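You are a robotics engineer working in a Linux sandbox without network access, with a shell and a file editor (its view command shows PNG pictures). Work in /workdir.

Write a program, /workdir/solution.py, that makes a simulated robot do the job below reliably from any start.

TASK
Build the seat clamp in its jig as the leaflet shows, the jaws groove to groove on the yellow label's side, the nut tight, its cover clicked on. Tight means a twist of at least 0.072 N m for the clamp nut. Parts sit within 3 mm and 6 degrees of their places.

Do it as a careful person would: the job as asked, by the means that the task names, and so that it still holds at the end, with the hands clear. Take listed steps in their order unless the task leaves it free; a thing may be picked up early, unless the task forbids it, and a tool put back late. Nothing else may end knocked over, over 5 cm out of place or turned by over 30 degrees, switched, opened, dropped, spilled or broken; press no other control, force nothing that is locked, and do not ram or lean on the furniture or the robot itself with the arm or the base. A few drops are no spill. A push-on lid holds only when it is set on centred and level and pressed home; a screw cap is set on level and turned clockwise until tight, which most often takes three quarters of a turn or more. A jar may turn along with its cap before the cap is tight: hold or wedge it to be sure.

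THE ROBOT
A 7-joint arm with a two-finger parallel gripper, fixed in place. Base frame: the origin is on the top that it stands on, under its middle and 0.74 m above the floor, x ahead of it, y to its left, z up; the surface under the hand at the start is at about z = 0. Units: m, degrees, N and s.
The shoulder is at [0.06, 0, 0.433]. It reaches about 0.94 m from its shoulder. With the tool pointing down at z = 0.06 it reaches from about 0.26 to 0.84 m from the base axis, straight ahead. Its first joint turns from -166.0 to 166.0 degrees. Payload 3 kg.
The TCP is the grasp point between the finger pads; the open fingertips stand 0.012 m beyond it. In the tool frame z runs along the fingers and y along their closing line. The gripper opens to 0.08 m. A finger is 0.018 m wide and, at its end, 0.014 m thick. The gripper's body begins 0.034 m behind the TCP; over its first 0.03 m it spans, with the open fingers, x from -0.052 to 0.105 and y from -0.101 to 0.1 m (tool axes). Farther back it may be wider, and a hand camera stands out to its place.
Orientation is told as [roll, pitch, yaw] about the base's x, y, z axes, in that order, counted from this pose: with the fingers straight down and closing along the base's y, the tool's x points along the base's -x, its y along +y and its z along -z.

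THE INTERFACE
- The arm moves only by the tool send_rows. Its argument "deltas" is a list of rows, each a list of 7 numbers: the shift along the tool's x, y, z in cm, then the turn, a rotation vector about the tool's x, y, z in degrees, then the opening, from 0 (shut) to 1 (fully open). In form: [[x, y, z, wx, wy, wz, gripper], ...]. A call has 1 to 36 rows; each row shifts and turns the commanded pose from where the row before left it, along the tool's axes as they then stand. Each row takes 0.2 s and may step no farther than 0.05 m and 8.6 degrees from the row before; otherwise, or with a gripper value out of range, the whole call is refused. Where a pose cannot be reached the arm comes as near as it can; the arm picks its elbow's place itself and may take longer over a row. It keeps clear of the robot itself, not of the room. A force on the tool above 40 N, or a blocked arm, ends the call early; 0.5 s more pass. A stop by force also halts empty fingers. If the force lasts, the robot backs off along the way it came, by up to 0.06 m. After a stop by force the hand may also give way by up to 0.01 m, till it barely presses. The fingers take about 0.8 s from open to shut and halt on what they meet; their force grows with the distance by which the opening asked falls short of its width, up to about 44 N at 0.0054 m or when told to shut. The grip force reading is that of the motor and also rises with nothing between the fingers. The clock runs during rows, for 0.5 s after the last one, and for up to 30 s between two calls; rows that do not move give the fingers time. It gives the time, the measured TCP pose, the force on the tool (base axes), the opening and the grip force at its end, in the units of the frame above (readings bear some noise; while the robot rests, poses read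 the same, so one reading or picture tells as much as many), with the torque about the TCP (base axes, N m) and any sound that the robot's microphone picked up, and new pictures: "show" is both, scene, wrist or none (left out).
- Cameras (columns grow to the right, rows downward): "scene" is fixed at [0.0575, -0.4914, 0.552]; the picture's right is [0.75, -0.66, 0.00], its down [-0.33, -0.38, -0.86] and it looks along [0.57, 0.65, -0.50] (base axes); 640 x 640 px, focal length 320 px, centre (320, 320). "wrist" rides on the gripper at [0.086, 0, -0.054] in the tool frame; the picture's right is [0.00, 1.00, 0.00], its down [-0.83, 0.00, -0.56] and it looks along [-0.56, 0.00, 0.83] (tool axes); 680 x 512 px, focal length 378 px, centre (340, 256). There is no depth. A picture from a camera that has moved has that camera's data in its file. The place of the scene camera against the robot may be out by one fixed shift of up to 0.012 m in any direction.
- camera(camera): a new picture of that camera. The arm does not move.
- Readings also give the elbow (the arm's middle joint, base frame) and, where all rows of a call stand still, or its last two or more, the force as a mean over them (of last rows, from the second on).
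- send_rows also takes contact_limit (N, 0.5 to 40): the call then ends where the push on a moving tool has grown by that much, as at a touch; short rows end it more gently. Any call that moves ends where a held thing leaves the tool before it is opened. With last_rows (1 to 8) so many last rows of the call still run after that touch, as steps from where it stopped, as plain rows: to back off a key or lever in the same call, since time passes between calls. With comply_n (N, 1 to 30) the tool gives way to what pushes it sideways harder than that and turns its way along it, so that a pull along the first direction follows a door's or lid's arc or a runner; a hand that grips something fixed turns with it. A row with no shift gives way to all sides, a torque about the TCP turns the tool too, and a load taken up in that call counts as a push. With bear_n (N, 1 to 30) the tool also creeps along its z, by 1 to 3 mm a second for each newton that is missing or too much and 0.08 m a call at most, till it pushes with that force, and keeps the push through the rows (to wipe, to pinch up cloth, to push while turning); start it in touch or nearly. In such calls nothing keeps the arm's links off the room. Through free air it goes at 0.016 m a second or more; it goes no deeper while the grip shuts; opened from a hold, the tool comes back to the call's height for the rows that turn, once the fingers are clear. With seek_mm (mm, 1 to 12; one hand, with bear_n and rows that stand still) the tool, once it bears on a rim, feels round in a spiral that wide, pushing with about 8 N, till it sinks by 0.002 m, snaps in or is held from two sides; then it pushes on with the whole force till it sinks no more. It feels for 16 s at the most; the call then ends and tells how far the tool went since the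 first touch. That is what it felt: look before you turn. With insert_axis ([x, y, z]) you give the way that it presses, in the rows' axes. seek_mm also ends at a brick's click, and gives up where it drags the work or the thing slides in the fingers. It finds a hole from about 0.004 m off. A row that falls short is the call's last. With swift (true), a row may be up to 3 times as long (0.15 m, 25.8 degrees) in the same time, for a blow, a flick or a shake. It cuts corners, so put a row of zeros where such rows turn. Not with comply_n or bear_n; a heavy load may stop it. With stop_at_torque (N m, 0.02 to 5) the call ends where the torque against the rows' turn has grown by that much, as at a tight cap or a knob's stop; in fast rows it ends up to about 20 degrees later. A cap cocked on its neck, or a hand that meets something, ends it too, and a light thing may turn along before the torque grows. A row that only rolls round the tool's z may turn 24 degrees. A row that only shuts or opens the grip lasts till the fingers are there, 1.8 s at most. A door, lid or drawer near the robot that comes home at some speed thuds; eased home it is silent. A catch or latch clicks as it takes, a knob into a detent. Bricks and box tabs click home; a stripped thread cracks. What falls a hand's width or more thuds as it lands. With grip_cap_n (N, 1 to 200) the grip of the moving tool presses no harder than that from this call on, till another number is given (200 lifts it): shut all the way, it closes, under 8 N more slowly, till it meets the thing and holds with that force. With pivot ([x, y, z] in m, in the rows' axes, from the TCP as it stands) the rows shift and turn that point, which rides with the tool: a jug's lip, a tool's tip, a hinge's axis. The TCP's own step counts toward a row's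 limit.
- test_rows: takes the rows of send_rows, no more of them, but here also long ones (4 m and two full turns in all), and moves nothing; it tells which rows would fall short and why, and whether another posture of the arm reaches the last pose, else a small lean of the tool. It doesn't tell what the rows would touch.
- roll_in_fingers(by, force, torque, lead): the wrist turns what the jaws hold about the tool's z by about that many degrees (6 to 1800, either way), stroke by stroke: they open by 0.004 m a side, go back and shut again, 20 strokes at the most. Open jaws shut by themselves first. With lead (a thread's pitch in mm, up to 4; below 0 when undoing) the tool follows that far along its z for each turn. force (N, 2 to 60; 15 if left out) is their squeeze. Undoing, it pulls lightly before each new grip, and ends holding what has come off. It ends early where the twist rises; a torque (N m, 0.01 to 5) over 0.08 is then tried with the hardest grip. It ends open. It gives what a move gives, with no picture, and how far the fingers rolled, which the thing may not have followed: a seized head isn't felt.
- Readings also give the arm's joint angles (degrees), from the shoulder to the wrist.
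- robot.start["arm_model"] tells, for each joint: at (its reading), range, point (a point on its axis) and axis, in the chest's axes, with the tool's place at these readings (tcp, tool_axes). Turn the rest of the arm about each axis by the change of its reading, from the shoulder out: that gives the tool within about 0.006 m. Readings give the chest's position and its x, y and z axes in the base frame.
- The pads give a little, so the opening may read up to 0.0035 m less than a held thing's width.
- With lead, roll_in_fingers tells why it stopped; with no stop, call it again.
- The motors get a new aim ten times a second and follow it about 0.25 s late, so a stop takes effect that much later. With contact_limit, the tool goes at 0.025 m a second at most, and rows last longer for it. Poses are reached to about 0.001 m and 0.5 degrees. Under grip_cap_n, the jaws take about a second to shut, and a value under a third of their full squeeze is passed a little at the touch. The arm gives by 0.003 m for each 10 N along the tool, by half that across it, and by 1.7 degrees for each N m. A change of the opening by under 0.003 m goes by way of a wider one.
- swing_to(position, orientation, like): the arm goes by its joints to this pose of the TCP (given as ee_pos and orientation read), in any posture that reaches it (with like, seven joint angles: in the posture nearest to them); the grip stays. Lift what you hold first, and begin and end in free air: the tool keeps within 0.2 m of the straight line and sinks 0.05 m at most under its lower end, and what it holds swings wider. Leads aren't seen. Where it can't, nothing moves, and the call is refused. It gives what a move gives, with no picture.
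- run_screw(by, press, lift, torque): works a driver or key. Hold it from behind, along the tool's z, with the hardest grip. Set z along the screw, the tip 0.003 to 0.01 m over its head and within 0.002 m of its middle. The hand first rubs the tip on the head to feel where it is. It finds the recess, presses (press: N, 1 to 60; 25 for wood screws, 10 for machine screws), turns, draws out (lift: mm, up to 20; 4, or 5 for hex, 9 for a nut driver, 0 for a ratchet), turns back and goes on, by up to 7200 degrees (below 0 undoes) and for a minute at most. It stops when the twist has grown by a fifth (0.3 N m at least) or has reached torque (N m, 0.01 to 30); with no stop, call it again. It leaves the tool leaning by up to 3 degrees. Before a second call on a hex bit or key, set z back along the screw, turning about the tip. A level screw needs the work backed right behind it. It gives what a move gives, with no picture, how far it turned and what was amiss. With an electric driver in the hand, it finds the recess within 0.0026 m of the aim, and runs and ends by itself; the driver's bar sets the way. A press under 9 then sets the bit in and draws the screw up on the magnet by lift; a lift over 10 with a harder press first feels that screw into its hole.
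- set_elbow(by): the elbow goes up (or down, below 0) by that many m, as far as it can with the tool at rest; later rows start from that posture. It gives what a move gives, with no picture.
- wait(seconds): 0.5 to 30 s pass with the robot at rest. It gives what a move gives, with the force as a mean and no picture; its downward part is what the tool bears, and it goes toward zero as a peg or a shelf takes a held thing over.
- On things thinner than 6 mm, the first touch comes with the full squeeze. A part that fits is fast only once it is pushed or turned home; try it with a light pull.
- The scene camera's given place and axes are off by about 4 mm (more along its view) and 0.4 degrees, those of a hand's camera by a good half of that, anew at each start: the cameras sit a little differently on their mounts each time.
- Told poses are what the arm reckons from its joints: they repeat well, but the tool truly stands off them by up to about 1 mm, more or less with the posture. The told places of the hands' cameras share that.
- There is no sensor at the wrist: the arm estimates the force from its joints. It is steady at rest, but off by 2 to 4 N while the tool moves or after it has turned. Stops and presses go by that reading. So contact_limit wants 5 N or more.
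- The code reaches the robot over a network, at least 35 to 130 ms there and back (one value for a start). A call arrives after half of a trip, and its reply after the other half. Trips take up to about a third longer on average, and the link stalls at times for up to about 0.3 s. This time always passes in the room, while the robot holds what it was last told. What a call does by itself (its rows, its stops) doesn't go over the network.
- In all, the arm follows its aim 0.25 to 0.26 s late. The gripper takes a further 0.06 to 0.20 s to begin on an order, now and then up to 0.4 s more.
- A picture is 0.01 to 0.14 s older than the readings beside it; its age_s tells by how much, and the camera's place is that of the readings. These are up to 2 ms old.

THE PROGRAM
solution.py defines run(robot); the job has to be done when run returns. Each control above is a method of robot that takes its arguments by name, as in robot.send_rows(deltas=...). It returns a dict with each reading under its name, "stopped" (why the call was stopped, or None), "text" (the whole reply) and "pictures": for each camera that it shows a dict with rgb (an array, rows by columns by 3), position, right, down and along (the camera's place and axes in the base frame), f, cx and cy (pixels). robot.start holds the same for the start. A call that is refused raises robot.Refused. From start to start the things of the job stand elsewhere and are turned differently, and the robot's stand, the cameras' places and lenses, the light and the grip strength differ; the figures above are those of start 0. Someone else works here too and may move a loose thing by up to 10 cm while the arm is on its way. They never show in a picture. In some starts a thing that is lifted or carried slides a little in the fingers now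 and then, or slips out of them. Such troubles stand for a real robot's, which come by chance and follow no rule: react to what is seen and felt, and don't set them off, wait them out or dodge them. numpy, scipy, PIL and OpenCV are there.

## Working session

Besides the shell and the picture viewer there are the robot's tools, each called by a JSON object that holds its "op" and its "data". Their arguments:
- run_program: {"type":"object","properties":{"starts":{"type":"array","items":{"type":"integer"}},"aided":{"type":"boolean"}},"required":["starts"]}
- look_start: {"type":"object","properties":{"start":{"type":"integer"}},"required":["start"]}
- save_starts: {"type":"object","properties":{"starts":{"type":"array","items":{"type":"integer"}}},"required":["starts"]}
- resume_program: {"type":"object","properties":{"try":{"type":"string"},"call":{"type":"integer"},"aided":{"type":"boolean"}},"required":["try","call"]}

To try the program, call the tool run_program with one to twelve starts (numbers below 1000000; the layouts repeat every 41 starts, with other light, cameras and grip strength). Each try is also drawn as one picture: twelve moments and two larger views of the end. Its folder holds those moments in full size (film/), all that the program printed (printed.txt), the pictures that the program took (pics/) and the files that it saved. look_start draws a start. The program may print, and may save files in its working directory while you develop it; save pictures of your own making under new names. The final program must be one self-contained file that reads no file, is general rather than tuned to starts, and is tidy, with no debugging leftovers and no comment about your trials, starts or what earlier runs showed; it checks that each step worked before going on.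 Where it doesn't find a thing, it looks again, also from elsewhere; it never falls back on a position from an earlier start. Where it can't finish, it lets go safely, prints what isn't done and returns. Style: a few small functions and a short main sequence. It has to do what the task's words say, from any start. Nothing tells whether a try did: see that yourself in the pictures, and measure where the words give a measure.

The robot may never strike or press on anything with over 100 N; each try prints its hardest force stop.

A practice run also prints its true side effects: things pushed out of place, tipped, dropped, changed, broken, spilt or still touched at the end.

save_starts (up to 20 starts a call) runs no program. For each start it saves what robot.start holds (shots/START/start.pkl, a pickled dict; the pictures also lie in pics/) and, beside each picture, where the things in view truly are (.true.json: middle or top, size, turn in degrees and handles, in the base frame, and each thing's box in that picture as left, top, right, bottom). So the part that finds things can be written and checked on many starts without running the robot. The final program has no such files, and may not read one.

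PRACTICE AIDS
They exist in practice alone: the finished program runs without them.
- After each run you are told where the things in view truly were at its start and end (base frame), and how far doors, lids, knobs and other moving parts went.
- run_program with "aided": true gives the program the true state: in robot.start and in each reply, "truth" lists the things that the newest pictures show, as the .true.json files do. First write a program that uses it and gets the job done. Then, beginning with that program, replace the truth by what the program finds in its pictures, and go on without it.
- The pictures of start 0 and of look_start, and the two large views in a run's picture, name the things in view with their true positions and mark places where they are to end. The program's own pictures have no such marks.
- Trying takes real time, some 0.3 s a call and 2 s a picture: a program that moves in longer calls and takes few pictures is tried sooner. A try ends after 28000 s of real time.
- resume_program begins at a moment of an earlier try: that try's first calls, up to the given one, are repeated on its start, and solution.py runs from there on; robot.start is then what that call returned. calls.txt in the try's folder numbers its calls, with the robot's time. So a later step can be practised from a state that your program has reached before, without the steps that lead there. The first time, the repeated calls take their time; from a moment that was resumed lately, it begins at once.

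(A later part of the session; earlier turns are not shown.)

```bash
cd /workdir/dev; ls; ls src; wc -l src/*; cat build.sh; cat ed.py; cat hook.py; cat drop.py; cat x1.py; cat tr.sh
```

```text
base.py
build.sh
c1.py
c2.py
cal.pkl
cm.py
coarse.py
d1.py
data.py
drop.py
e1.py
e2.py
ed.py
f1.py
f2.py
f3.py
f3b.py
f4.py
f5.py
f6.py
g1.py
g2.py
g3.py
g4.py
g5.py
h1.py
hook.py
lay.py
lib.py
m1.png
m2.png
mont.py
o1.txt
p1.py
p2.py
src
st.py
t1.py
t2.py
t3.py
t4.py
t5.py
t6.py
t7.py
t8.py
tr.sh
truth.py
x1.py
10_geometry.py
20_shapes.py
30_parts.py
40_vision.py
50_arm.py
60_bench.py
70_work.py
   78 src/10_geometry.py
  133 src/20_shapes.py
  113 src/30_parts.py
  202 src/40_vision.py
  167 src/50_arm.py
  233 src/60_bench.py
  224 src/70_work.py
 1150 total
#!/bin/bash
cd /workdir/dev; cat src/*.py "$@" > ../solution.py; python -m py_compile ../solution.py && wc -l ../solution.py
def sub(f,*pairs):
    import glob
    p=glob.glob(f'/workdir/dev/src/{f}*')[0] if f[0].isdigit() else f; s=open(p).read()
    for a,b in zip(pairs[::2],pairs[1::2]):
        assert s.count(a)==1,(s.count(a),a); s=s.replace(a,b)
    open(p,'w').write(s)


# ================================================================ dev hook
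import pickle, time, builtins
np.set_printoptions(precision=1, suppress=True, linewidth=200)
_log = open("log.txt", "w"); _S = {"n": 0, "truth": [], "t0": time.time()}
def log(*a):
    arm = _S.get("arm"); builtins.print(f"[{arm.state['t'] if arm else 0:.0f}s {time.time()-_S['t0']:.0f}r v{_S['n']}]", *a, file=_log, flush=True)
def print(*a):
    log("PRINT", *a)
    if str(a[0]).startswith("Not"): builtins.print(*a)
_TN = {"bolt": "square bolt", "band": "post band", "nut": "clamp nut", "cover": "nut cover"}
def truth_of(part, near):
    n = _TN.get(part.name, part.name[6:]); c = [t for t in _S["truth"] if t["name"] == n]
    return min(c, key=lambda t: length(np.array(t["centre"]) * 1000 - near)) if c else None
def terr(part, pose):
    m = apply(pose, part.kind.solid.middle)[0]; t = truth_of(part, m)
    if not t: return ""
    return f"ERR {(m - np.array(t['centre']) * 1000) @ _S['bench'].jig[:3, :3]} tilt {np.degrees(np.arccos(pose[2, 2].clip(-1, 1))):.0f}/{t['tilt']} tyaw {wrapped(t['yaw'] - yaw_of(_S['bench'].jig)):.0f}"
def wrap(owner, name, after):
    f = owner[name] if isinstance(owner, dict) else getattr(owner, name)
    def g(*a, **k):
        r = f(*a, **k); after(r, *a, **k); return r
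    owner.__setitem__(name, g) if isinstance(owner, dict) else setattr(owner, name, g)
def _look(v, arm):
    _S["n"] += 1; _S["truth"] = arm.state.get("truth", []); b = _S["bench"]; v.n = _S["n"]
    pic = dict(arm.state["pictures"]["wrist"]); pic["rgb"] = None
    pickle.dump(dict(pic=pic, png=cv2.imencode(".png", v.rgb)[1], tool=arm.tool, mount=arm.mount, jig=b.jig, truth=_S["truth"], width=arm.width,
                     poses=[p.pose for p in b.parts]), open(f"v{_S['n']:03d}.pkl", "wb"))
def J(p): return inv(_S["bench"].jig) @ p
def tl(p): return f"{J(p)[:3, 3]} yaw {yaw_of(J(p)):.0f} pitch {pitch_of(p):.0f}"
G = globals()
wrap(Arm, "look", _look)
wrap(Bench, "__init__", lambda r, b, arm, parts: _S.update(bench=b, arm=arm))
wrap(Bench, "calibrate", lambda r, b: log("cal", b.arm.mount[:3, 3], b.jig[:3, 3], round(yaw_of(b.jig), 2)))
wrap(Bench, "accept", lambda r, b, part, fits, *a: log("accept" if r else "reject", part.name, [round(float(f[0]), 2) for f in ranked(fits)[:4]],
     *((J(part.pose)[:3, 3], "misfit", b.misfit(part)[2:], terr(part, part.pose)) if r else ())))
wrap(Bench, "survey", lambda r, b, places: log("survey", len(places)))
wrap(G, "plan", lambda r, b, part: log("plan", part.name, "w", r[0].width, r[0].opening, "cost", r[0].cost, tl(part.pose @ r[0].pose), "->", tl(r[1] @ r[0].pose), r[2]))
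wrap(G, "pick", lambda r, b, part, g: log("picked", round(b.arm.width, 1), b.arm.state["grip_force"], difference(g.pose, r)[:3]))
wrap(G, "check_hold", lambda r, b, part, hold: log("hold", (inv(r) - inv(hold))[:3, 3], -difference(hold, r)[3:], terr(part, b.arm.tool @ inv(r)), "jig", b.jig[:2, 3]))
wrap(Arm, "lower", lambda r, arm, pose, *a: log("lower", round(r, 1), "err", (arm.tool - pose)[:2, 3], "z", round(arm.tool[2, 3], 1), (arm.state["stopped"] or "")[30:60], arm.state.get("heard", "")))
wrap(Arm, "reaches", lambda r, arm, *e: r or log("unreachable", *[tl(p) for p in e]))
wrap(Arm, "screw", lambda r, arm, *a: log("screw", r, arm.state["stopped"], arm.state.get("fingers rolled"), arm.state.get("heard"), round(arm.tool[2, 3], 1), arm.state["joint angles"]))
def _end(r, robot):
    b = _S["bench"]; log("END")
    for t in _S["truth"]:
        log("   ", t["name"], apply(inv(b.jig), np.array(t["centre"]) * 1000)[0], round(wrapped(t.get("yaw", 0) - yaw_of(b.jig))), t.get("tilt"))
wrap(G, "run", _end)

# dev only: drop parts on purpose to practise the recovery
import random
_mv, _pk = Arm.move, pick; _D = {"at": None, "done": set()}
def pick(b, part, g):
    r = _pk(b, part, g)
    _D["at"] = None
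    if part.name not in _D["done"] and random.random() < 0.6: _D["at"] = random.uniform(0.25, 1.0)
    _D["done"].add(part.name)
    return r
def _move(arm, *path, step=20):
    if _D["at"] and arm.opening == 0:
        rows = arm.rows([arm.aim, *path], step); n = max(1, int(len(rows) * _D["at"])); _D["at"] = None
        arm.send(rows[:n]); arm.aim = arm.tool; arm.grip(min(80, arm.width + 12)); arm.grip(0); log("DROPPED", tl(arm.tool))
        raise Trouble("dropped")
    _mv(arm, *path, step=step)
Arm.move = _move
def tighten(b, n): n.pose = shift(z=-0) @ n.pose; b.parts[9].seat[2, 3] += 7.6
_in = install
def install(b, part):
    try: _in(b, part)
    except (Trouble, Missing) as e:
        print("Not installed", part.name, e)
        for pl in SURVEYS[0] + SURVEYS[1]:
            with suppress(Trouble):
                b.arm.travel(b.overhead(*pl)); b.arm.look()
                for t in _S["truth"]:
                    if t["name"] == _TN.get(part.name, part.name[6:]): log("   LOST?", t["name"], apply(inv(b.jig), np.array(t["centre"]) * 1000)[0], t.get("tilt"))
        raise

def run(robot):
    arm = Arm(robot); P = builtins.print
    def show(r, tag): P(tag, r["t"], r["ee_pos"], r["orientation"], r["force"], r["width"], r["joint angles"], r.get("stopped"), [(t["centre"], t["tilt"]) for t in r.get("truth", []) if t["name"] == "square bolt"])
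    show(robot.start, "start")
    if arm.width > 15:
        for i in range(2): show(robot.send_rows(deltas=[[0.0] * 7]), "still")
        show(robot.send_rows(deltas=[[0.0] * 6 + [0.48]]), "open"); return
    arm.opening = 0; top = shift(0.9, -0.1, 6) @ arm.tool
    for dx, dy in ((-1, 0), (1.5, 0), (0, 1.5), (0, -1.5), (-1.5, -1.5), (1.5, -1.5)):
        arm.move(shift(z=4) @ top, step=5); p = shift(dx, dy) @ top; arm.settle(p)
        s = arm.lower(shift(z=-18) @ p); P("short", round(s, 1))
        if s > 6:
            r = robot.send_rows(deltas=[[0.0] * 7] * 3, bear_n=6, seek_mm=3, insert_axis=[0, 0, 1], show="wrist"); arm.note(r); arm.aim = arm.tool
            show(r, "seek"); P({k: v for k, v in r.items() if k not in robot.start and k not in ("text",)})
#!/bin/bash
for d in /workdir/runs/$1_*; do n=$(grep -cE "PRINT" $d/log.txt); [ $n -gt 0 ] && { echo "== $(basename $d)"; grep -E "PRINT" $d/log.txt | sed -E 's/^\[[0-9]+s [0-9]+r (v[0-9]+)\] PRINT/\1/; s/; trying again//; s/; the commanded.*//' | uniq -f1 -c | cut -c5-110 | head -${2:-8}; }; done
```

```bash
cd /workdir/dev; cat src/10* src/20* src/30*
```

```text
"""Builds the seat clamp in its jig.

Lengths are in mm and angles in degrees. Poses are 4 x 4 matrices in the robot's base frame. The jig's own frame
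lies on the table under the pocket, with the yellow label towards -y and the leaflet towards +y.
"""
from contextlib import suppress
from dataclasses import dataclass, field
from functools import cached_property, reduce
from itertools import product

import cv2
import numpy as np
from numpy.linalg import inv
from scipy.optimize import least_squares
from scipy.spatial.transform import Rotation


class Trouble(Exception):
    """A step went wrong, and may be tried again."""


class Missing(Exception):
    """A thing can't be found anywhere."""


# ---------------------------------------------------------------- geometry

def shift(x=0.0, y=0.0, z=0.0):
    pose = np.eye(4)
    pose[:3, 3] = x, y, z
    return pose


def turn(axes, angles):
    pose = np.eye(4)
    pose[:3, :3] = Rotation.from_euler(axes, angles, degrees=True).as_matrix()
    return pose


def apply(pose, points):
    return np.asarray(points) @ np.swapaxes(pose[..., :3, :3], -1, -2) + pose[..., None, :3, 3]


def nudged(pose, change, axes=np.eye(3)):
    """The pose, shifted and turned about its own origin by six numbers that count along the given axes."""
    result = shift(*(pose[:3, 3] + axes @ change[:3]))
    result[:3, :3] = Rotation.from_rotvec(axes @ change[3:], degrees=True).as_matrix() @ pose[:3, :3]
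    return result


def difference(start, end):
    """The shift and the turn that lead from one pose to another, in the first one's axes."""
    step = inv(start) @ end
    return np.r_[step[:3, 3], Rotation.from_matrix(step[:3, :3]).as_rotvec(degrees=True)]


def length(vectors):
    return np.linalg.norm(vectors, axis=-1)


def unit(vectors):
    return vectors / (length(vectors)[..., None] + 1e-9)


def angle_of(x, y):
    return np.degrees(np.arctan2(y, x))


def wrapped(angle):
    return (angle + 180) % 360 - 180


def lattice(step, *ranges):
    """Points that fill a box."""
    axes = [np.linspace(low, high, int(round((high - low) / step)) + 1) for low, high in ranges]
    return np.stack(np.meshgrid(*axes), -1).reshape(-1, len(ranges))


# ---------------------------------------------------------------- shapes, as distances that are negative inside

def union(*shapes):
    return reduce(np.minimum, shapes)


def common(*shapes):
    return reduce(np.maximum, shapes)


def radius(a, b):
    return np.sqrt(a * a + b * b)


def box(x, y, z, half_x, half_y, half_z):
    return common(abs(x) - half_x, abs(y) - half_y, abs(z) - half_z)


def bolt_shape(x, y, z):
    """Head down."""
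    shank = common(box(x, y, z + 6, 4, 4, 30.5), (abs(x) + abs(y) - 7.1) * 0.707)
    thread = common(radius(x, y) - 3.8, abs(z) - 37)
    return union(box(x, y, z + 31.7, 6.4, 6.4, 5), shank, thread)


def washer_shape(x, y, z):
    return common(abs(radius(x, y) - 8.3) - 2.8, abs(z) - 1)


def jaw_shape(x, y, z, half_width, half_height):
    """Groove up, at the -y end."""
    plate = common(radius(x, np.maximum(y, 0)) - half_width, -3.75 - half_width - y, abs(z) - half_height)
    return common(plate, 4.45 - common(abs(x), abs(y)), 3.5 - radius(y + 11.9, z - half_height - 1.3))


def black_jaw_shape(x, y, z):
    return jaw_shape(x, y, z, 14.7, 3.45)


def silver_jaw_shape(x, y, z):
    serration = abs(np.sin(9 * np.arctan2(y, x))) * radius(x, y) / 9 - 0.6
    return common(jaw_shape(x, y, z, 14.9, 3.8), -common(serration, abs(radius(x, y) - 10.6) - 3, z + 2.6))


def band_shape(x, y, z):
    """The ears' holes on the z axis, the loop towards +y."""
    outside = union(radius(y - 29.1, z) - 13.35, common(abs(z) - 9.9, y - 29.1))
    return common(outside, -1.8 - outside, radius(x, np.minimum(y, 0)) - 11, 5.6 - radius(x, y))


def nut_shape(x, y, z):
    """Flange down, flats towards x."""
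    hexagon = common(abs(x), 0.5 * abs(x) + 0.866 * abs(y)) - 6.5
    flange = common(radius(x, y) - 8.6, z + 3.2)
    return common(union(hexagon, flange), 4.2 - radius(x, y), abs(z) - 4.2)


def cover_shape(x, y, z):
    """Open side down."""
    outside = radius(np.maximum(radius(x, y) - 8.7, 0), np.maximum(z - 3.6, 0)) - 3
    return common(outside, -6.6 - z, -common(radius(x, y) - 9.8, z - 3))


def normals(shape, points):
    here = shape(*points.T)
    return unit(np.stack([shape(*(points + step).T) - here for step in np.eye(3) * 0.01], -1))


class Solid:
    """A shape with points on its skin and the edges that it shows."""

    def __init__(self, shape):
        self.shape = shape
        points = lattice(1.5, (-18, 18), (-21, 45), (-39, 39))
        points = points[abs(shape(*points.T)) < 0.8]
        for _ in range(3):
            points = points - shape(*points.T)[:, None] * normals(shape, points)
        self.skin = points
        self.middle = (points.min(0) + points.max(0)) / 2
        self.size = length(points - self.middle).max() + 1.5

    def trace(self, eye, rays):
        """How far each ray goes till it meets the shape; infinite where it misses."""
        distance = length(self.middle - eye)
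        depth, going = np.full(len(rays), distance - self.size), np.arange(len(rays))
        for _ in range(50):
            gap = self.shape(*(eye + rays[going] * depth[going, None]).T.astype("f4", order="C"))
            depth[going] += gap
            going = going[(gap > 0.02) & (depth[going] < distance + self.size)]
        depth[self.shape(*(eye + rays * depth[:, None]).T) > 0.1] = np.inf
        return depth

    def edges(self, eye, spacing):
        """Points and directions of the outline and creases seen from the eye, all in the solid's frame."""
        ahead = self.middle - eye
        right = unit(np.cross(ahead, (0.9, 0.4, 0.1)))
        down = unit(np.cross(ahead, right))
        count = int(2 * self.size / spacing)
        steps = np.linspace(-self.size, self.size, 3 * count + 1)
        rays = unit(ahead + steps[None, :, None] * right + steps[:, None, None] * down)
        depth = self.trace(eye, rays.reshape(-1, 3)).reshape(rays.shape[:2])
        met = np.isfinite(depth)
        points = eye + rays[met] * depth[met, None]
        facing = normals(self.shape, points)
        planes = np.zeros((*met.shape, 4), "f4")
        planes[met] = np.c_[facing, (facing * (points - self.middle)).sum(1) / 10]
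        falling, rising = planes[1:, 1:] - planes[:-1, :-1], planes[:-1, 1:] - planes[1:, :-1]
        tensor = edge_tensor((falling + rising) / 2, (falling - rising) / 2)
        marked = tensor[..., 2:] > 0.16
        nearest = union(depth[1:, 1:], depth[:-1, :-1], depth[:-1, 1:], depth[1:, :-1])[..., None]
        points = eye + (rays[1:, 1:] + rays[:-1, :-1]) / 2 * np.where(marked, nearest, 0)
        cells = (np.dstack([points, tensor[..., :2], marked]) * marked).reshape(count, 3, count, 3, 6).sum((1, 3))
        cells = cells[cells[..., 5] > 1]
        angle = np.arctan2(cells[:, 4:5], cells[:, 3:4]) / 2
        return cells[:, :3] / cells[:, 5:], np.cos(angle) * down - np.sin(angle) * right


class JigMarks:
    """The rims of the jig's label and of its top."""
    size = 40

    @staticmethod
    def edges(eye, spacing):
        points, directions = [], []
        for y, half_x, half_y in ((-29.8, 30.2, 7.05), (10, 49.9, 49.9)):
            corners = np.array([(-1, -1, 0), (1, -1, 0), (1, 1, 0), (-1, 1, 0)]) * (half_x, half_y, 0) + (0, y, JIG_TOP)
            for start, end in zip(corners, np.roll(corners, 1, axis=0)):
                shares = np.linspace(0.1, 0.9, int(min(length(end - start), 50) / spacing))
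                points += [start + share * (end - start) for share in shares]
                directions += [unit(end - start)] * len(shares)
        return np.array(points), np.array(directions)


# ---------------------------------------------------------------- the parts and the work board

JIG_TOP, BOLT_TIP = 34, 98
NUT_TRAVEL = 7.6
FIXTURES = [  # middle, half sizes and top, in the jig's frame
    (0, 40, 280, 150, 12),  # board
    (0, 10, 60, 20, 23), (0, 10, 20, 60, 23),  # cleats
    (0, 10, 50, 50, JIG_TOP), (0, 29, 14, 7, 54),  # jig and cradle
    (-150, 100, 13, 13, 23), (-120, 39, 8, 5, 21),  # bolt stand and band rest
    *((x, y, half, half, top) for x in (-190, -120, 120, 190) for y in (-70, 10)
      for half, top in ((7, 24), (3, 29))),  # pegs and their pins
]
CONTRAST, BLUE, RED = range(3)
PAD_SPOTS = ((0, 3, 0), (0, 7, 0.4), (0, 11, 1), (6.5, 9.5, 1.4), (-6.5, 9.5, 1.4))  # tool x, tool z, cost


@dataclass
class Pinch:
    """Two opposite places on a part: the closing line is the y axis of the frame."""
    frame: np.ndarray
    width: float
    cost: float = 0.0
    for_fitting: bool = True


class Kind:
    """A sort of part: its shape, the turns that leave it the same, how it lies, and how it can be held."""

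    def __init__(self, shape, pinches, rests, least_match, spin=360, reversible=False, colour=CONTRAST, pad_spots=PAD_SPOTS):
        self.solid, self.least_match, self.colour = Solid(shape), least_match, colour
        self.is_round, self.reversible = spin < 90, reversible
        flips = (0, 180) if reversible else (0,)
        self.alike = [turn("zy", angles) for angles in product(range(0, 360, spin), flips)]
        self.rests = [self.laid_down(turn("xy", angles) @ shift(*-self.solid.middle)) for angles in rests]
        self.grasps = np.rec.fromrecords([
            (pinch.frame @ turn("ZY", (side, pitch)) @ shift(-x, 0, -z), pinch.width, pinch.width + room,
             pinch.cost + cost + 0.8 * (room < 10), pinch.for_fitting)
            for pinch, side, pitch, (x, z, cost), room
            in product(pinches, (0, 180), range(0, 360, 5), pad_spots, (15, 6))
        ], dtype=[("pose", float, (4, 4)), ("width", float), ("opening", float), ("cost", float), ("for_fitting", bool)])

    def laid_down(self, pose):
        return shift(z=-self.heights(pose)[0]) @ pose

    def upright(self, pose):
        """Of the poses that look the same, the one with z upwards and, for a round part on its side, y level."""
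        if self.reversible and pose[2, 2] < 0:
            pose = pose @ turn("y", 180)
        if self.is_round and abs(pose[2, 2]) < 0.9:
            pose = pose @ turn("z", angle_of(pose[2, 0], pose[2, 1]))
        return pose

    def heights(self, pose):
        z = apply(pose, self.solid.skin)[:, 2]
        return z.min(), z.max()


@dataclass(eq=False)
class Part:
    """Seat and peg are in the jig's frame; the pose is None while the part's place is unknown."""
    name: str
    kind: Kind
    seat: np.ndarray
    peg: np.ndarray = None
    entry: float = BOLT_TIP
    travel: float = 0.0
    snaps: bool = False
    pose: np.ndarray = None
    failed_grips: list = field(default_factory=list)

    @property
    def middle(self):
        return apply(self.pose, self.kind.solid.middle)[0]


def all_round(width, z=0.0, cost=0.0):
    return [Pinch(shift(z=z) @ turn("z", angle), width, cost) for angle in range(0, 180, 30)]


def jaw_kind(shape):
    pinches = [Pinch(shift(y=-3) @ turn("z", 90), 30), Pinch(shift(y=-1.9), 33.7, 0.8)]
    return Kind(shape, pinches, [(0, 0), (90, 0), (180, 0), (0, 90), (0, -90)], 0.28)


def clamp_parts():
    """The parts in the leaflet's order."""
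    bolt = Kind(bolt_shape, [Pinch(shift(z=z) @ turn("z", angle), 8, cost)
                             for z, cost in ((14, 0), (25, 2)) for angle in (0, 90)], [(0, 92)], 0.24, spin=90)
    washer = Kind(washer_shape, all_round(22), [(0, 0)], 0.28, spin=30, reversible=True)
    black, silver = jaw_kind(black_jaw_shape), jaw_kind(silver_jaw_shape)
    band = Kind(band_shape, [Pinch(shift(0, 21, 10) @ turn("z", 90), 22),
                             Pinch(shift(0, 15.5, 3) @ turn("x", -12.6), 54.4, 1, for_fitting=False),
                             Pinch(shift(y=29.1) @ turn("x", 90), 26.7, for_fitting=False)],
                [(5, 0), (0, 90)], 0.3, reversible=True, colour=BLUE, pad_spots=PAD_SPOTS[:2])
    nut = Kind(nut_shape, [Pinch(turn("z", angle), *((13, 0) if angle % 60 else (15, 2))) for angle in range(0, 180, 30)],
               [(0, 0), (0, 105), (0, 180)], 0.34, spin=30, pad_spots=((0, 10.3, 0), *PAD_SPOTS[3:]))
    cover = Kind(cover_shape, all_round(23.4) + all_round(23.4, -3, 0.5), [(0, 0), (0, 90), (0, 180)], 0.33, spin=30, colour=RED)
    over = turn("y", 180)
    ahead = turn("z", 2.5)  # the nut drags the bolt and the lower jaws round by the pocket's play
    return [
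        Part("bolt", bolt, shift(z=61.2), shift(-150, 100, 49.2), entry=JIG_TOP),
        Part("lower washer", washer, shift(z=35.4), shift(-120, -70, 25.4)),
        Part("lower black jaw", black, shift(z=39.9) @ ahead, shift(-190, -70, 27.9)),
        Part("lower silver jaw", silver, shift(z=47.4) @ ahead @ over, shift(-190, 10, 28.4) @ over),
        Part("band", band, shift(z=61.4)),
        Part("upper silver jaw", silver, shift(z=75.4), shift(190, 10, 28.4)),
        Part("upper black jaw", black, shift(z=82.9) @ over, shift(190, -70, 27.9) @ over),
        Part("upper washer", washer, shift(z=87.4), shift(120, -70, 25.4)),
        Part("nut", nut, shift(z=92.4 + NUT_TRAVEL), shift(120, 10, 28.4), travel=NUT_TRAVEL),
        Part("cover", cover, shift(z=96.7), snaps=True),
    ]
```

```bash
cd /workdir/dev; cat src/40* src/50*
```

```text
# ---------------------------------------------------------------- pictures

ROUGH, FINE = 1.6, 0.7  # spacing of the points on a model's edges
JIG_MATCH = 0.36


def edge_tensor(across, down):
    """From slopes in several channels: the doubled edge angle's cosine and sine times the energy, and the energy."""
    xx, xy, yy = (across * across).sum(-1), (across * down).sum(-1), (down * down).sum(-1)
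    return np.dstack([xx - yy, 2 * xy, xx + yy])


def doubled(across):
    return np.stack([across[:, 0] ** 2 - across[:, 1] ** 2, 2 * across[:, 0] * across[:, 1]], -1)


def sample(image, pixels):
    """The image's values at rows of pixels; zero outside it."""
    return cv2.remap(image, pixels.astype("f4"), None, cv2.INTER_LINEAR)


def blurred(image, sigma):
    return cv2.GaussianBlur(image.astype("f4"), (0, 0), sigma)


def widened(image, margin):
    return cv2.dilate(image, cv2.getStructuringElement(cv2.MORPH_ELLIPSE, (2 * margin + 1,) * 2))


class View:
    """A picture and the pose of its camera."""

    def __init__(self, picture, camera):
        self.rgb, self.camera = picture["rgb"], camera
        self.focal, self.centre = picture["f"], np.array([picture["cx"], picture["cy"]]) - 0.5

    def pixels(self, points):
        local = (points - self.camera[:3, 3]) @ self.camera[:3, :3]
        return local[..., :2] / np.maximum(local[..., 2:], 1) * self.focal + self.centre

    def ground(self, pixels, height):
        """Where the pixels' rays meet a level plane."""
        rays = np.c_[(pixels - self.centre) / self.focal, np.ones(len(pixels))] @ self.camera[:3, :3].T
        return self.camera[:3, 3] + rays * (height - self.camera[2, 3]) / np.minimum(rays[:, 2:], -0.01)

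    @cached_property
    def tones(self):
        """Logarithms of red, green and blue, whose differences don't change with the light."""
        return np.log(blurred(self.rgb, 1) + 10)

    @cached_property
    def tensor(self):
        smooth = blurred(self.rgb, 0.7)
        light = blurred(self.rgb.mean(2), 4)[..., None] + 25
        return edge_tensor(*(cv2.Scharr(smooth, -1, *way) / 32 / light for way in ((1, 0), (0, 1))))

    @cached_property
    def faint(self):
        """The energy of an edge that barely stands out from the picture's grain."""
        return 6 * float(np.percentile(self.tensor[::4, ::4, 2], 40)) + 1e-4

    @cached_property
    def directions(self):
        """For each spacing, doubled edge angles as vectors that are nearly of unit length along any clear edge."""
        energy = self.tensor[..., 2] + 1e-9
        sharp = 1 - cv2.morphologyEx(energy, cv2.MORPH_OPEN, np.ones((7, 7))) / energy
        fine = self.tensor[..., :2] * (sharp ** 2 / (cv2.dilate(energy, np.ones((3, 3))) + self.faint))[..., None]
        return {FINE: fine, ROUGH: blurred(fine, 2.2)}

    def outline(self, solid, pose, spacing):
        """The solid's edges here: their points in its own frame, and their normals in the picture."""
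        points, directions = solid.edges((inv(pose) @ self.camera)[:3, 3], spacing)
        along = unit(self.pixels(apply(pose, points + directions)) - self.pixels(apply(pose, points)))
        return points, along[:, ::-1] * (1, -1)

    def nearest_edges(self, pixels, across, reach):
        """How far along each normal the picture has an edge, and how clear that edge is."""
        steps = np.arange(-reach, reach + 1.0)
        tensor = sample(self.tensor, pixels + steps[:, None, None] * across)
        energy = np.maximum((tensor[..., :2] * doubled(across)).sum(-1), 0)
        before, here, after = np.sqrt([energy[:-2], energy[1:-1], energy[2:]])
        clarity = (here >= before) * (here > after) * here / (here + 2 * np.sqrt(self.faint))
        peak = np.argmax(clarity / (1 + (steps[1:-1, None] / reach) ** 2), axis=0), np.arange(len(pixels))
        between = (after - before)[peak] / (2 * (2 * here - before - after)[peak].clip(1e-6))
        return steps[1:-1][peak[0]] + between.clip(-0.5, 0.5), clarity[peak]


def striking(view):
    """Per pixel, from 0 to 1: stands out from its surroundings, is blue, is red, and isn't hidden by a finger."""
    around = np.log(cv2.medianBlur(view.rgb, 61).astype("f4") + 10)
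    red, green, blue = view.tones.transpose(2, 0, 1)
    change = view.tones - around
    contrast = abs(change.mean(2)) + 3 * length(change - change.mean(2, keepdims=True))
    rows, columns = np.indices(red.shape)
    clear = (rows < 345) | (abs(columns - view.centre[0]) < 115)
    marks = np.dstack([(contrast - 0.15) / 0.2, (blue - red - 0.3) / 0.2, (red - green - 0.5) / 0.2, clear])
    return (marks.clip(0, 1) * clear[..., None]).astype("f4")


def match(solid, views, pose, offsets=np.zeros((1, 3)), spacing=FINE):
    """For each shift of the pose, how well the views show the solid's edges there: 0 by chance, about 1 at best."""
    scores = np.zeros(len(offsets))
    for view in views:
        points, across = view.outline(solid, pose, spacing)
        found = sample(view.directions[spacing], view.pixels(apply(pose, points) + offsets[:, None]))
        count = (9 * solid.size / spacing + len(points)) / 2
        scores += found.reshape(len(offsets), -1) @ doubled(across).ravel() / count
    return scores / len(views)


def ranked(fits):
    """Pairs of a match and a pose, the best first."""
    return sorted(fits, key=lambda fit: -fit[0])


def slide(solid, views, pose, offsets):
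    """The best rough fit among shifts of the pose."""
    scores = match(solid, views, pose, offsets, ROUGH)
    return scores.max(), shift(*offsets[scores.argmax()]) @ pose


def fit_leaning(solid, views, pose):
    """A fit found by tipping the solid step by step; it counts for less, since parts seldom lean."""
    offsets = lattice(1.2, *[(-2.4, 2.4)] * 3)
    fit = slide(solid, views, pose, offsets)
    for angle in (16, 16, 8, 8):
        tips = [shift(*solid.middle) @ turn(*way) @ shift(*-solid.middle) for way in product("xyz", (-angle, angle))]
        fit = ranked([fit] + [slide(solid, views, fit[1] @ each, offsets) for each in tips])[0]
    score, pose = refine(solid, views, fit[1], (3, 3, 3, 10, 10, 10))
    return score - 0.05, pose


def refine(solid, views, pose, freedom, axes=np.eye(3), prior=None):
    """Pulls the solid's edges onto those in the views; freedom tells how far it may be from the prior pose."""
    prior = pose if prior is None else prior
    for reach in (6, 4, 3, 3):
        strayed = (difference(prior, pose).reshape(2, 3) @ prior[:3, :3].T @ axes).ravel()
        slopes, misses = [np.diag(1 / np.array(freedom))], [-strayed / freedom]
        for view in views:
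            points, across = view.outline(solid, pose, FINE)
            pixels = view.pixels(apply(pose, points))
            miss, clarity = view.nearest_edges(pixels, across, reach)
            moved = [view.pixels(apply(nudged(pose, step, axes), points)) - pixels for step in np.eye(6) * 0.1]
            slopes.append((np.array(moved) * across).sum(-1).T / 0.1 * clarity[:, None])
            misses.append(miss * clarity)
        slopes, misses, change = np.vstack(slopes), np.concatenate(misses), np.zeros(6)
        for tolerance in np.geomspace(reach / 2, 0.5, 6):
            weights = 0.4 / np.sqrt(1 + ((misses - slopes @ change) / tolerance) ** 2)
            weights[:6] = 1
            change = np.linalg.lstsq(slopes * weights[:, None], misses * weights, rcond=None)[0]
        pose = nudged(pose, change, axes)
    return match(solid, views, pose)[0], pose


def fit_near(kind, views, pose, low, high):
    """Fits of a part about as it was last known or else upside down, somewhat lower or higher."""
    offsets, spins = lattice(1, (-2, 2), (-2, 2), (low, high)), (0, 20, 40) if kind.is_round else (0,)
    for flip, bonus in ((0, 0.03), (180, 0)):
        rough = ranked(slide(kind.solid, views, pose @ turn("zy", (spin, flip)), offsets) for spin in spins)[0]
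        score, fitted = refine(kind.solid, views, rough[1], (1.5, 1.5, 1.5, 3, 3, 6))
        yield score + bonus, fitted


def fit_lying(kind, views, spot, floors):
    """Fits of a part that lies or leans in any way near a spot, on ground between two heights."""
    solid, spread, fits = kind.solid, 4 + 0.4 * kind.solid.size, []
    offsets = lattice(2, (-spread, spread), (-spread, spread), (floors[0] / 2, floors[1] / 2 + 2)) * (1, 1, 2)
    for rest in kind.rests:
        poses = [shift(*spot[:2]) @ turn("z", yaw) @ rest for yaw in range(0, 360, 18)]
        for _, pose in ranked(slide(solid, views, pose, offsets) for pose in poses)[:2]:
            fits += [refine(solid, views, pose, (3, 3, 3, 0.5, 0.5, 10)), fit_leaning(solid, views, pose)]
    return fits


def fit_held(solid, view, tool, hold):
    """The tool's pose in the frame of the part that it holds, which may have slid or swung since the last look."""
    axes, expected = tool[:3, :3], tool @ inv(hold)
    offsets = lattice(1, (-7, 7), (0, 0), (-5, 4 + 0.6 * solid.size)) @ axes.T
    swings = np.arange(-40, 41, 8)
    rough = [slide(solid, [view], tool @ turn("y", swing) @ inv(hold), offsets) for swing in swings]
    rough = ranked((score * (1 - abs(swing) / 150), pose) for (score, pose), swing in zip(rough, swings))
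    moved = ranked(refine(solid, [view], pose, (2, 1, 8, 2, 10, 2), axes, expected) for _, pose in rough[:4])[0]
    steady = refine(solid, [view], expected, (0.5, 0.5, 0.5, 1, 1, 1), axes)
    score, pose = moved if moved[0] > steady[0] + 0.06 else steady
    if score < 0.22:
        raise Trouble("its place in the fingers is unclear")
    return inv(pose) @ tool


def fit_jig(view):
    """Fits of the jig to each yellow patch that has the label's size."""
    red, green, blue = view.tones.transpose(2, 0, 1)
    yellow = (green - blue > 0.45) & (abs(red - green - 0.1) < 0.2)
    for contour in cv2.findContours(yellow.astype("u1"), cv2.RETR_EXTERNAL, cv2.CHAIN_APPROX_NONE)[0]:
        middle, sides, angle = cv2.minAreaRect(view.ground(contour[:, 0], JIG_TOP)[:, :2].astype("f4"))
        if 48 < max(sides) < 72 and 8 < min(sides) < 22:
            for way in (0, 180):
                guess = shift(*middle) @ turn("z", angle + way + 90 * (sides[1] > sides[0])) @ shift(y=30)
                guess = slide(JigMarks, [view], guess, lattice(2, *[(-6, 6)] * 3))[1]
                yield refine(JigMarks, [view], guess, (5, 5, 5, 0.1, 0.1, 5))


# ---------------------------------------------------------------- the arm

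SHOULDER = np.array([60, 0, 433])
OPEN = 80
LOOK_HEIGHT, TRAVEL_HEIGHT = 125, 140  # of the TCP
TOUCH = 6  # N


def tool_pose(position, yaw, pitch=0.0):
    """The closing line is level; a positive pitch lifts the camera."""
    return shift(*position) @ turn("ZY", (yaw, 180 + pitch))


def yaw_of(tool):
    return angle_of(tool[..., 1, 1], -tool[..., 0, 1])


def pitch_of(tool):
    return angle_of(-tool[..., 2, 2], tool[..., 2, 0])


def bearing_of(tool):
    return angle_of(tool[..., 0, 3] - SHOULDER[0], tool[..., 1, 3])


def wrist_of(tool):
    """About how far the last joint is from the middle of its range."""
    return wrapped(bearing_of(tool) - yaw_of(tool) + 45)


def levelled(tools):
    """The nearest tool poses with a level closing line; at the end of the arm's reach, they lean outwards."""
    outward, closing = (tools[..., :3, 3] - SHOULDER) * (1, 1, 0), unit(tools[..., :3, 1] * (1, 1, 0))
    closing[..., 2] = np.clip((length(outward) - 755) / 150, 0, 0.4) * (closing * unit(outward)).sum(-1)
    result = tools.copy()
    result[..., :3, 1] = unit(closing)
    result[..., :3, 0] = unit(np.cross(result[..., :3, 1], tools[..., :3, 2]))
    result[..., :3, 2] = np.cross(result[..., :3, 0], result[..., :3, 1])
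    return result


def raised(tool):
    return shift(z=max(0, TRAVEL_HEIGHT - tool[2, 3])) @ tool


def strain(tools):
    """A cost that grows as the tool leans and the joints near their ends; infinite out of reach."""
    pointing = tools[:, :3, 2]
    flange = tools[:, :3, 3] - 207 * pointing - SHOULDER
    along, aside = (flange * pointing).sum(1), length(np.cross(flange, pointing)) - 88
    reach, wrist = np.hypot(along, aside), abs(wrist_of(tools))
    bend = angle_of(along, aside) - np.degrees(np.arccos(np.clip((47600 + reach ** 2) / (786 * reach), -1, 1))) - 12
    lean = abs(pitch_of(tools))
    cost = lean / 30 + np.maximum(wrist + lean - 125, 0) / 15 + np.maximum(reach - 690, 0) / 10 + (bend < -20)
    return np.where((reach > 205) & (reach < 711) & (bend > -31) & (wrist < 160), cost, np.inf)


class Arm:
    """Moves the tool to poses, and keeps the pose that it was last told to reach."""

    def __init__(self, robot):
        self.robot, self.state, self.heard_snap = robot, robot.start, False
        self.aim, self.opening = self.tool, OPEN
        self.mount = shift(85.6, 0, -54.3) @ turn("ZX", (90, -34.2))

    @property
    def tool(self):
        return shift(*np.array(self.state["ee_pos"]) * 1000) @ turn("xyz", self.state["orientation"]) @ turn("y", 180)

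    @property
    def width(self):
        return self.state["width"] * 1000

    @property
    def holding(self):
        return self.opening == 0 and self.width > 1

    def note(self, reply):
        """Takes in a reply, and tells why the call ended early if it did."""
        self.state = reply
        self.heard_snap |= "snap" in str(reply.get("heard"))
        reason = reply["stopped"] or next((key for key in reply if key.startswith("out of reach")), "")
        if reason:
            self.aim = self.tool
        return reason

    def rows(self, path, step, swing=8):
        rows = []
        for start, end in zip(path, path[1:]):
            change = difference(start, end)
            count = int(np.ceil(max(length(change[:3]) / step, length(change[3:]) / swing) - 1e-4))
            for done in range(count):
                back = Rotation.from_rotvec(-change[3:] * done / count, degrees=True)
                rows.append(np.r_[back.apply(change[:3]) / 10 / count, change[3:] / count, self.opening / OPEN].tolist())
        return rows or [[0.0] * 6 + [self.opening / OPEN]]

    def send(self, rows, **options):
        for first in range(0, len(rows), 36):
            reason = self.note(self.robot.send_rows(deltas=rows[first:first + 36], **options))
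            if "force" in reason and "contact_limit" in options:
                return
            if reason:
                raise Trouble(reason)

    def move(self, *path, step=20):
        rows, self.aim = self.rows([self.aim, *path], step), path[-1]
        self.send(rows)

    def route(self, start, end):
        """Poses that lead up, across and down; the tool stands upright to turn, the way that the wrist can go."""
        up, over = raised(start), raised(end)
        wrist = wrist_of(start)
        if start is self.aim:
            joint = self.state["joint angles"][6] + 45
            wrist = joint + wrapped(wrist - joint)
        swing = wrapped(bearing_of(end) - bearing_of(start)) - wrist_of(end) + wrist
        across = [tool_pose(up[:3, 3] * (1 - share) + over[:3, 3] * share, yaw_of(start) + swing * share)
                  for share in np.linspace(0, 1, 2 + int(abs(swing) / 150)) if abs(swing) > 25]
        return [up, *across, over, end]

    def travel(self, end):
        self.move(*self.route(self.aim, end), step=40 if self.opening else 20)

    def reaches(self, *ends):
        path = [self.aim]
        for end in ends:
            path += self.route(path[-1], end)
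        try:
            return "would fall short" not in self.robot.test_rows(deltas=self.rows(path, 1000, 170))
        except self.robot.Refused:
            return False

    def settle(self, pose):
        """Moves to a pose and makes up for what the joints' friction leaves over."""
        for _ in range(3):
            self.move(pose, step=10)
            self.aim = self.tool
            if length((self.aim - pose)[:3, 3]) < 0.45:
                return

    def lower(self, pose, force=TOUCH):
        """Eases to a pose or to a touch, and tells how far above the pose it ended."""
        near = shift(z=min(3, max(0, self.aim[2, 3] - pose[2, 3]))) @ pose
        rows, self.aim = self.rows([self.aim, near], 4) + self.rows([near, pose], 1), pose
        self.send(rows, contact_limit=force)
        return self.tool[2, 3] - pose[2, 3]

    def rise(self):
        self.move(raised(self.aim))

    def grip(self, opening):
        if opening != self.opening:
            self.opening = float(opening)
            self.send(self.rows([], 1))

    def look(self):
        self.send(self.rows([], 1), show="wrist")
        return View(self.state["pictures"]["wrist"], self.tool @ self.mount)

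    def screw(self, angle, torque, pitch):
        """Turns what is between the fingers clockwise, and tells whether the twist rose to the torque."""
        reason = self.note(self.robot.roll_in_fingers(by=angle, torque=torque, lead=pitch))
        self.aim, self.opening = self.tool, min(self.width, OPEN)
        self.grip(self.opening + 6)
        return "rose to the torque" in reason
```

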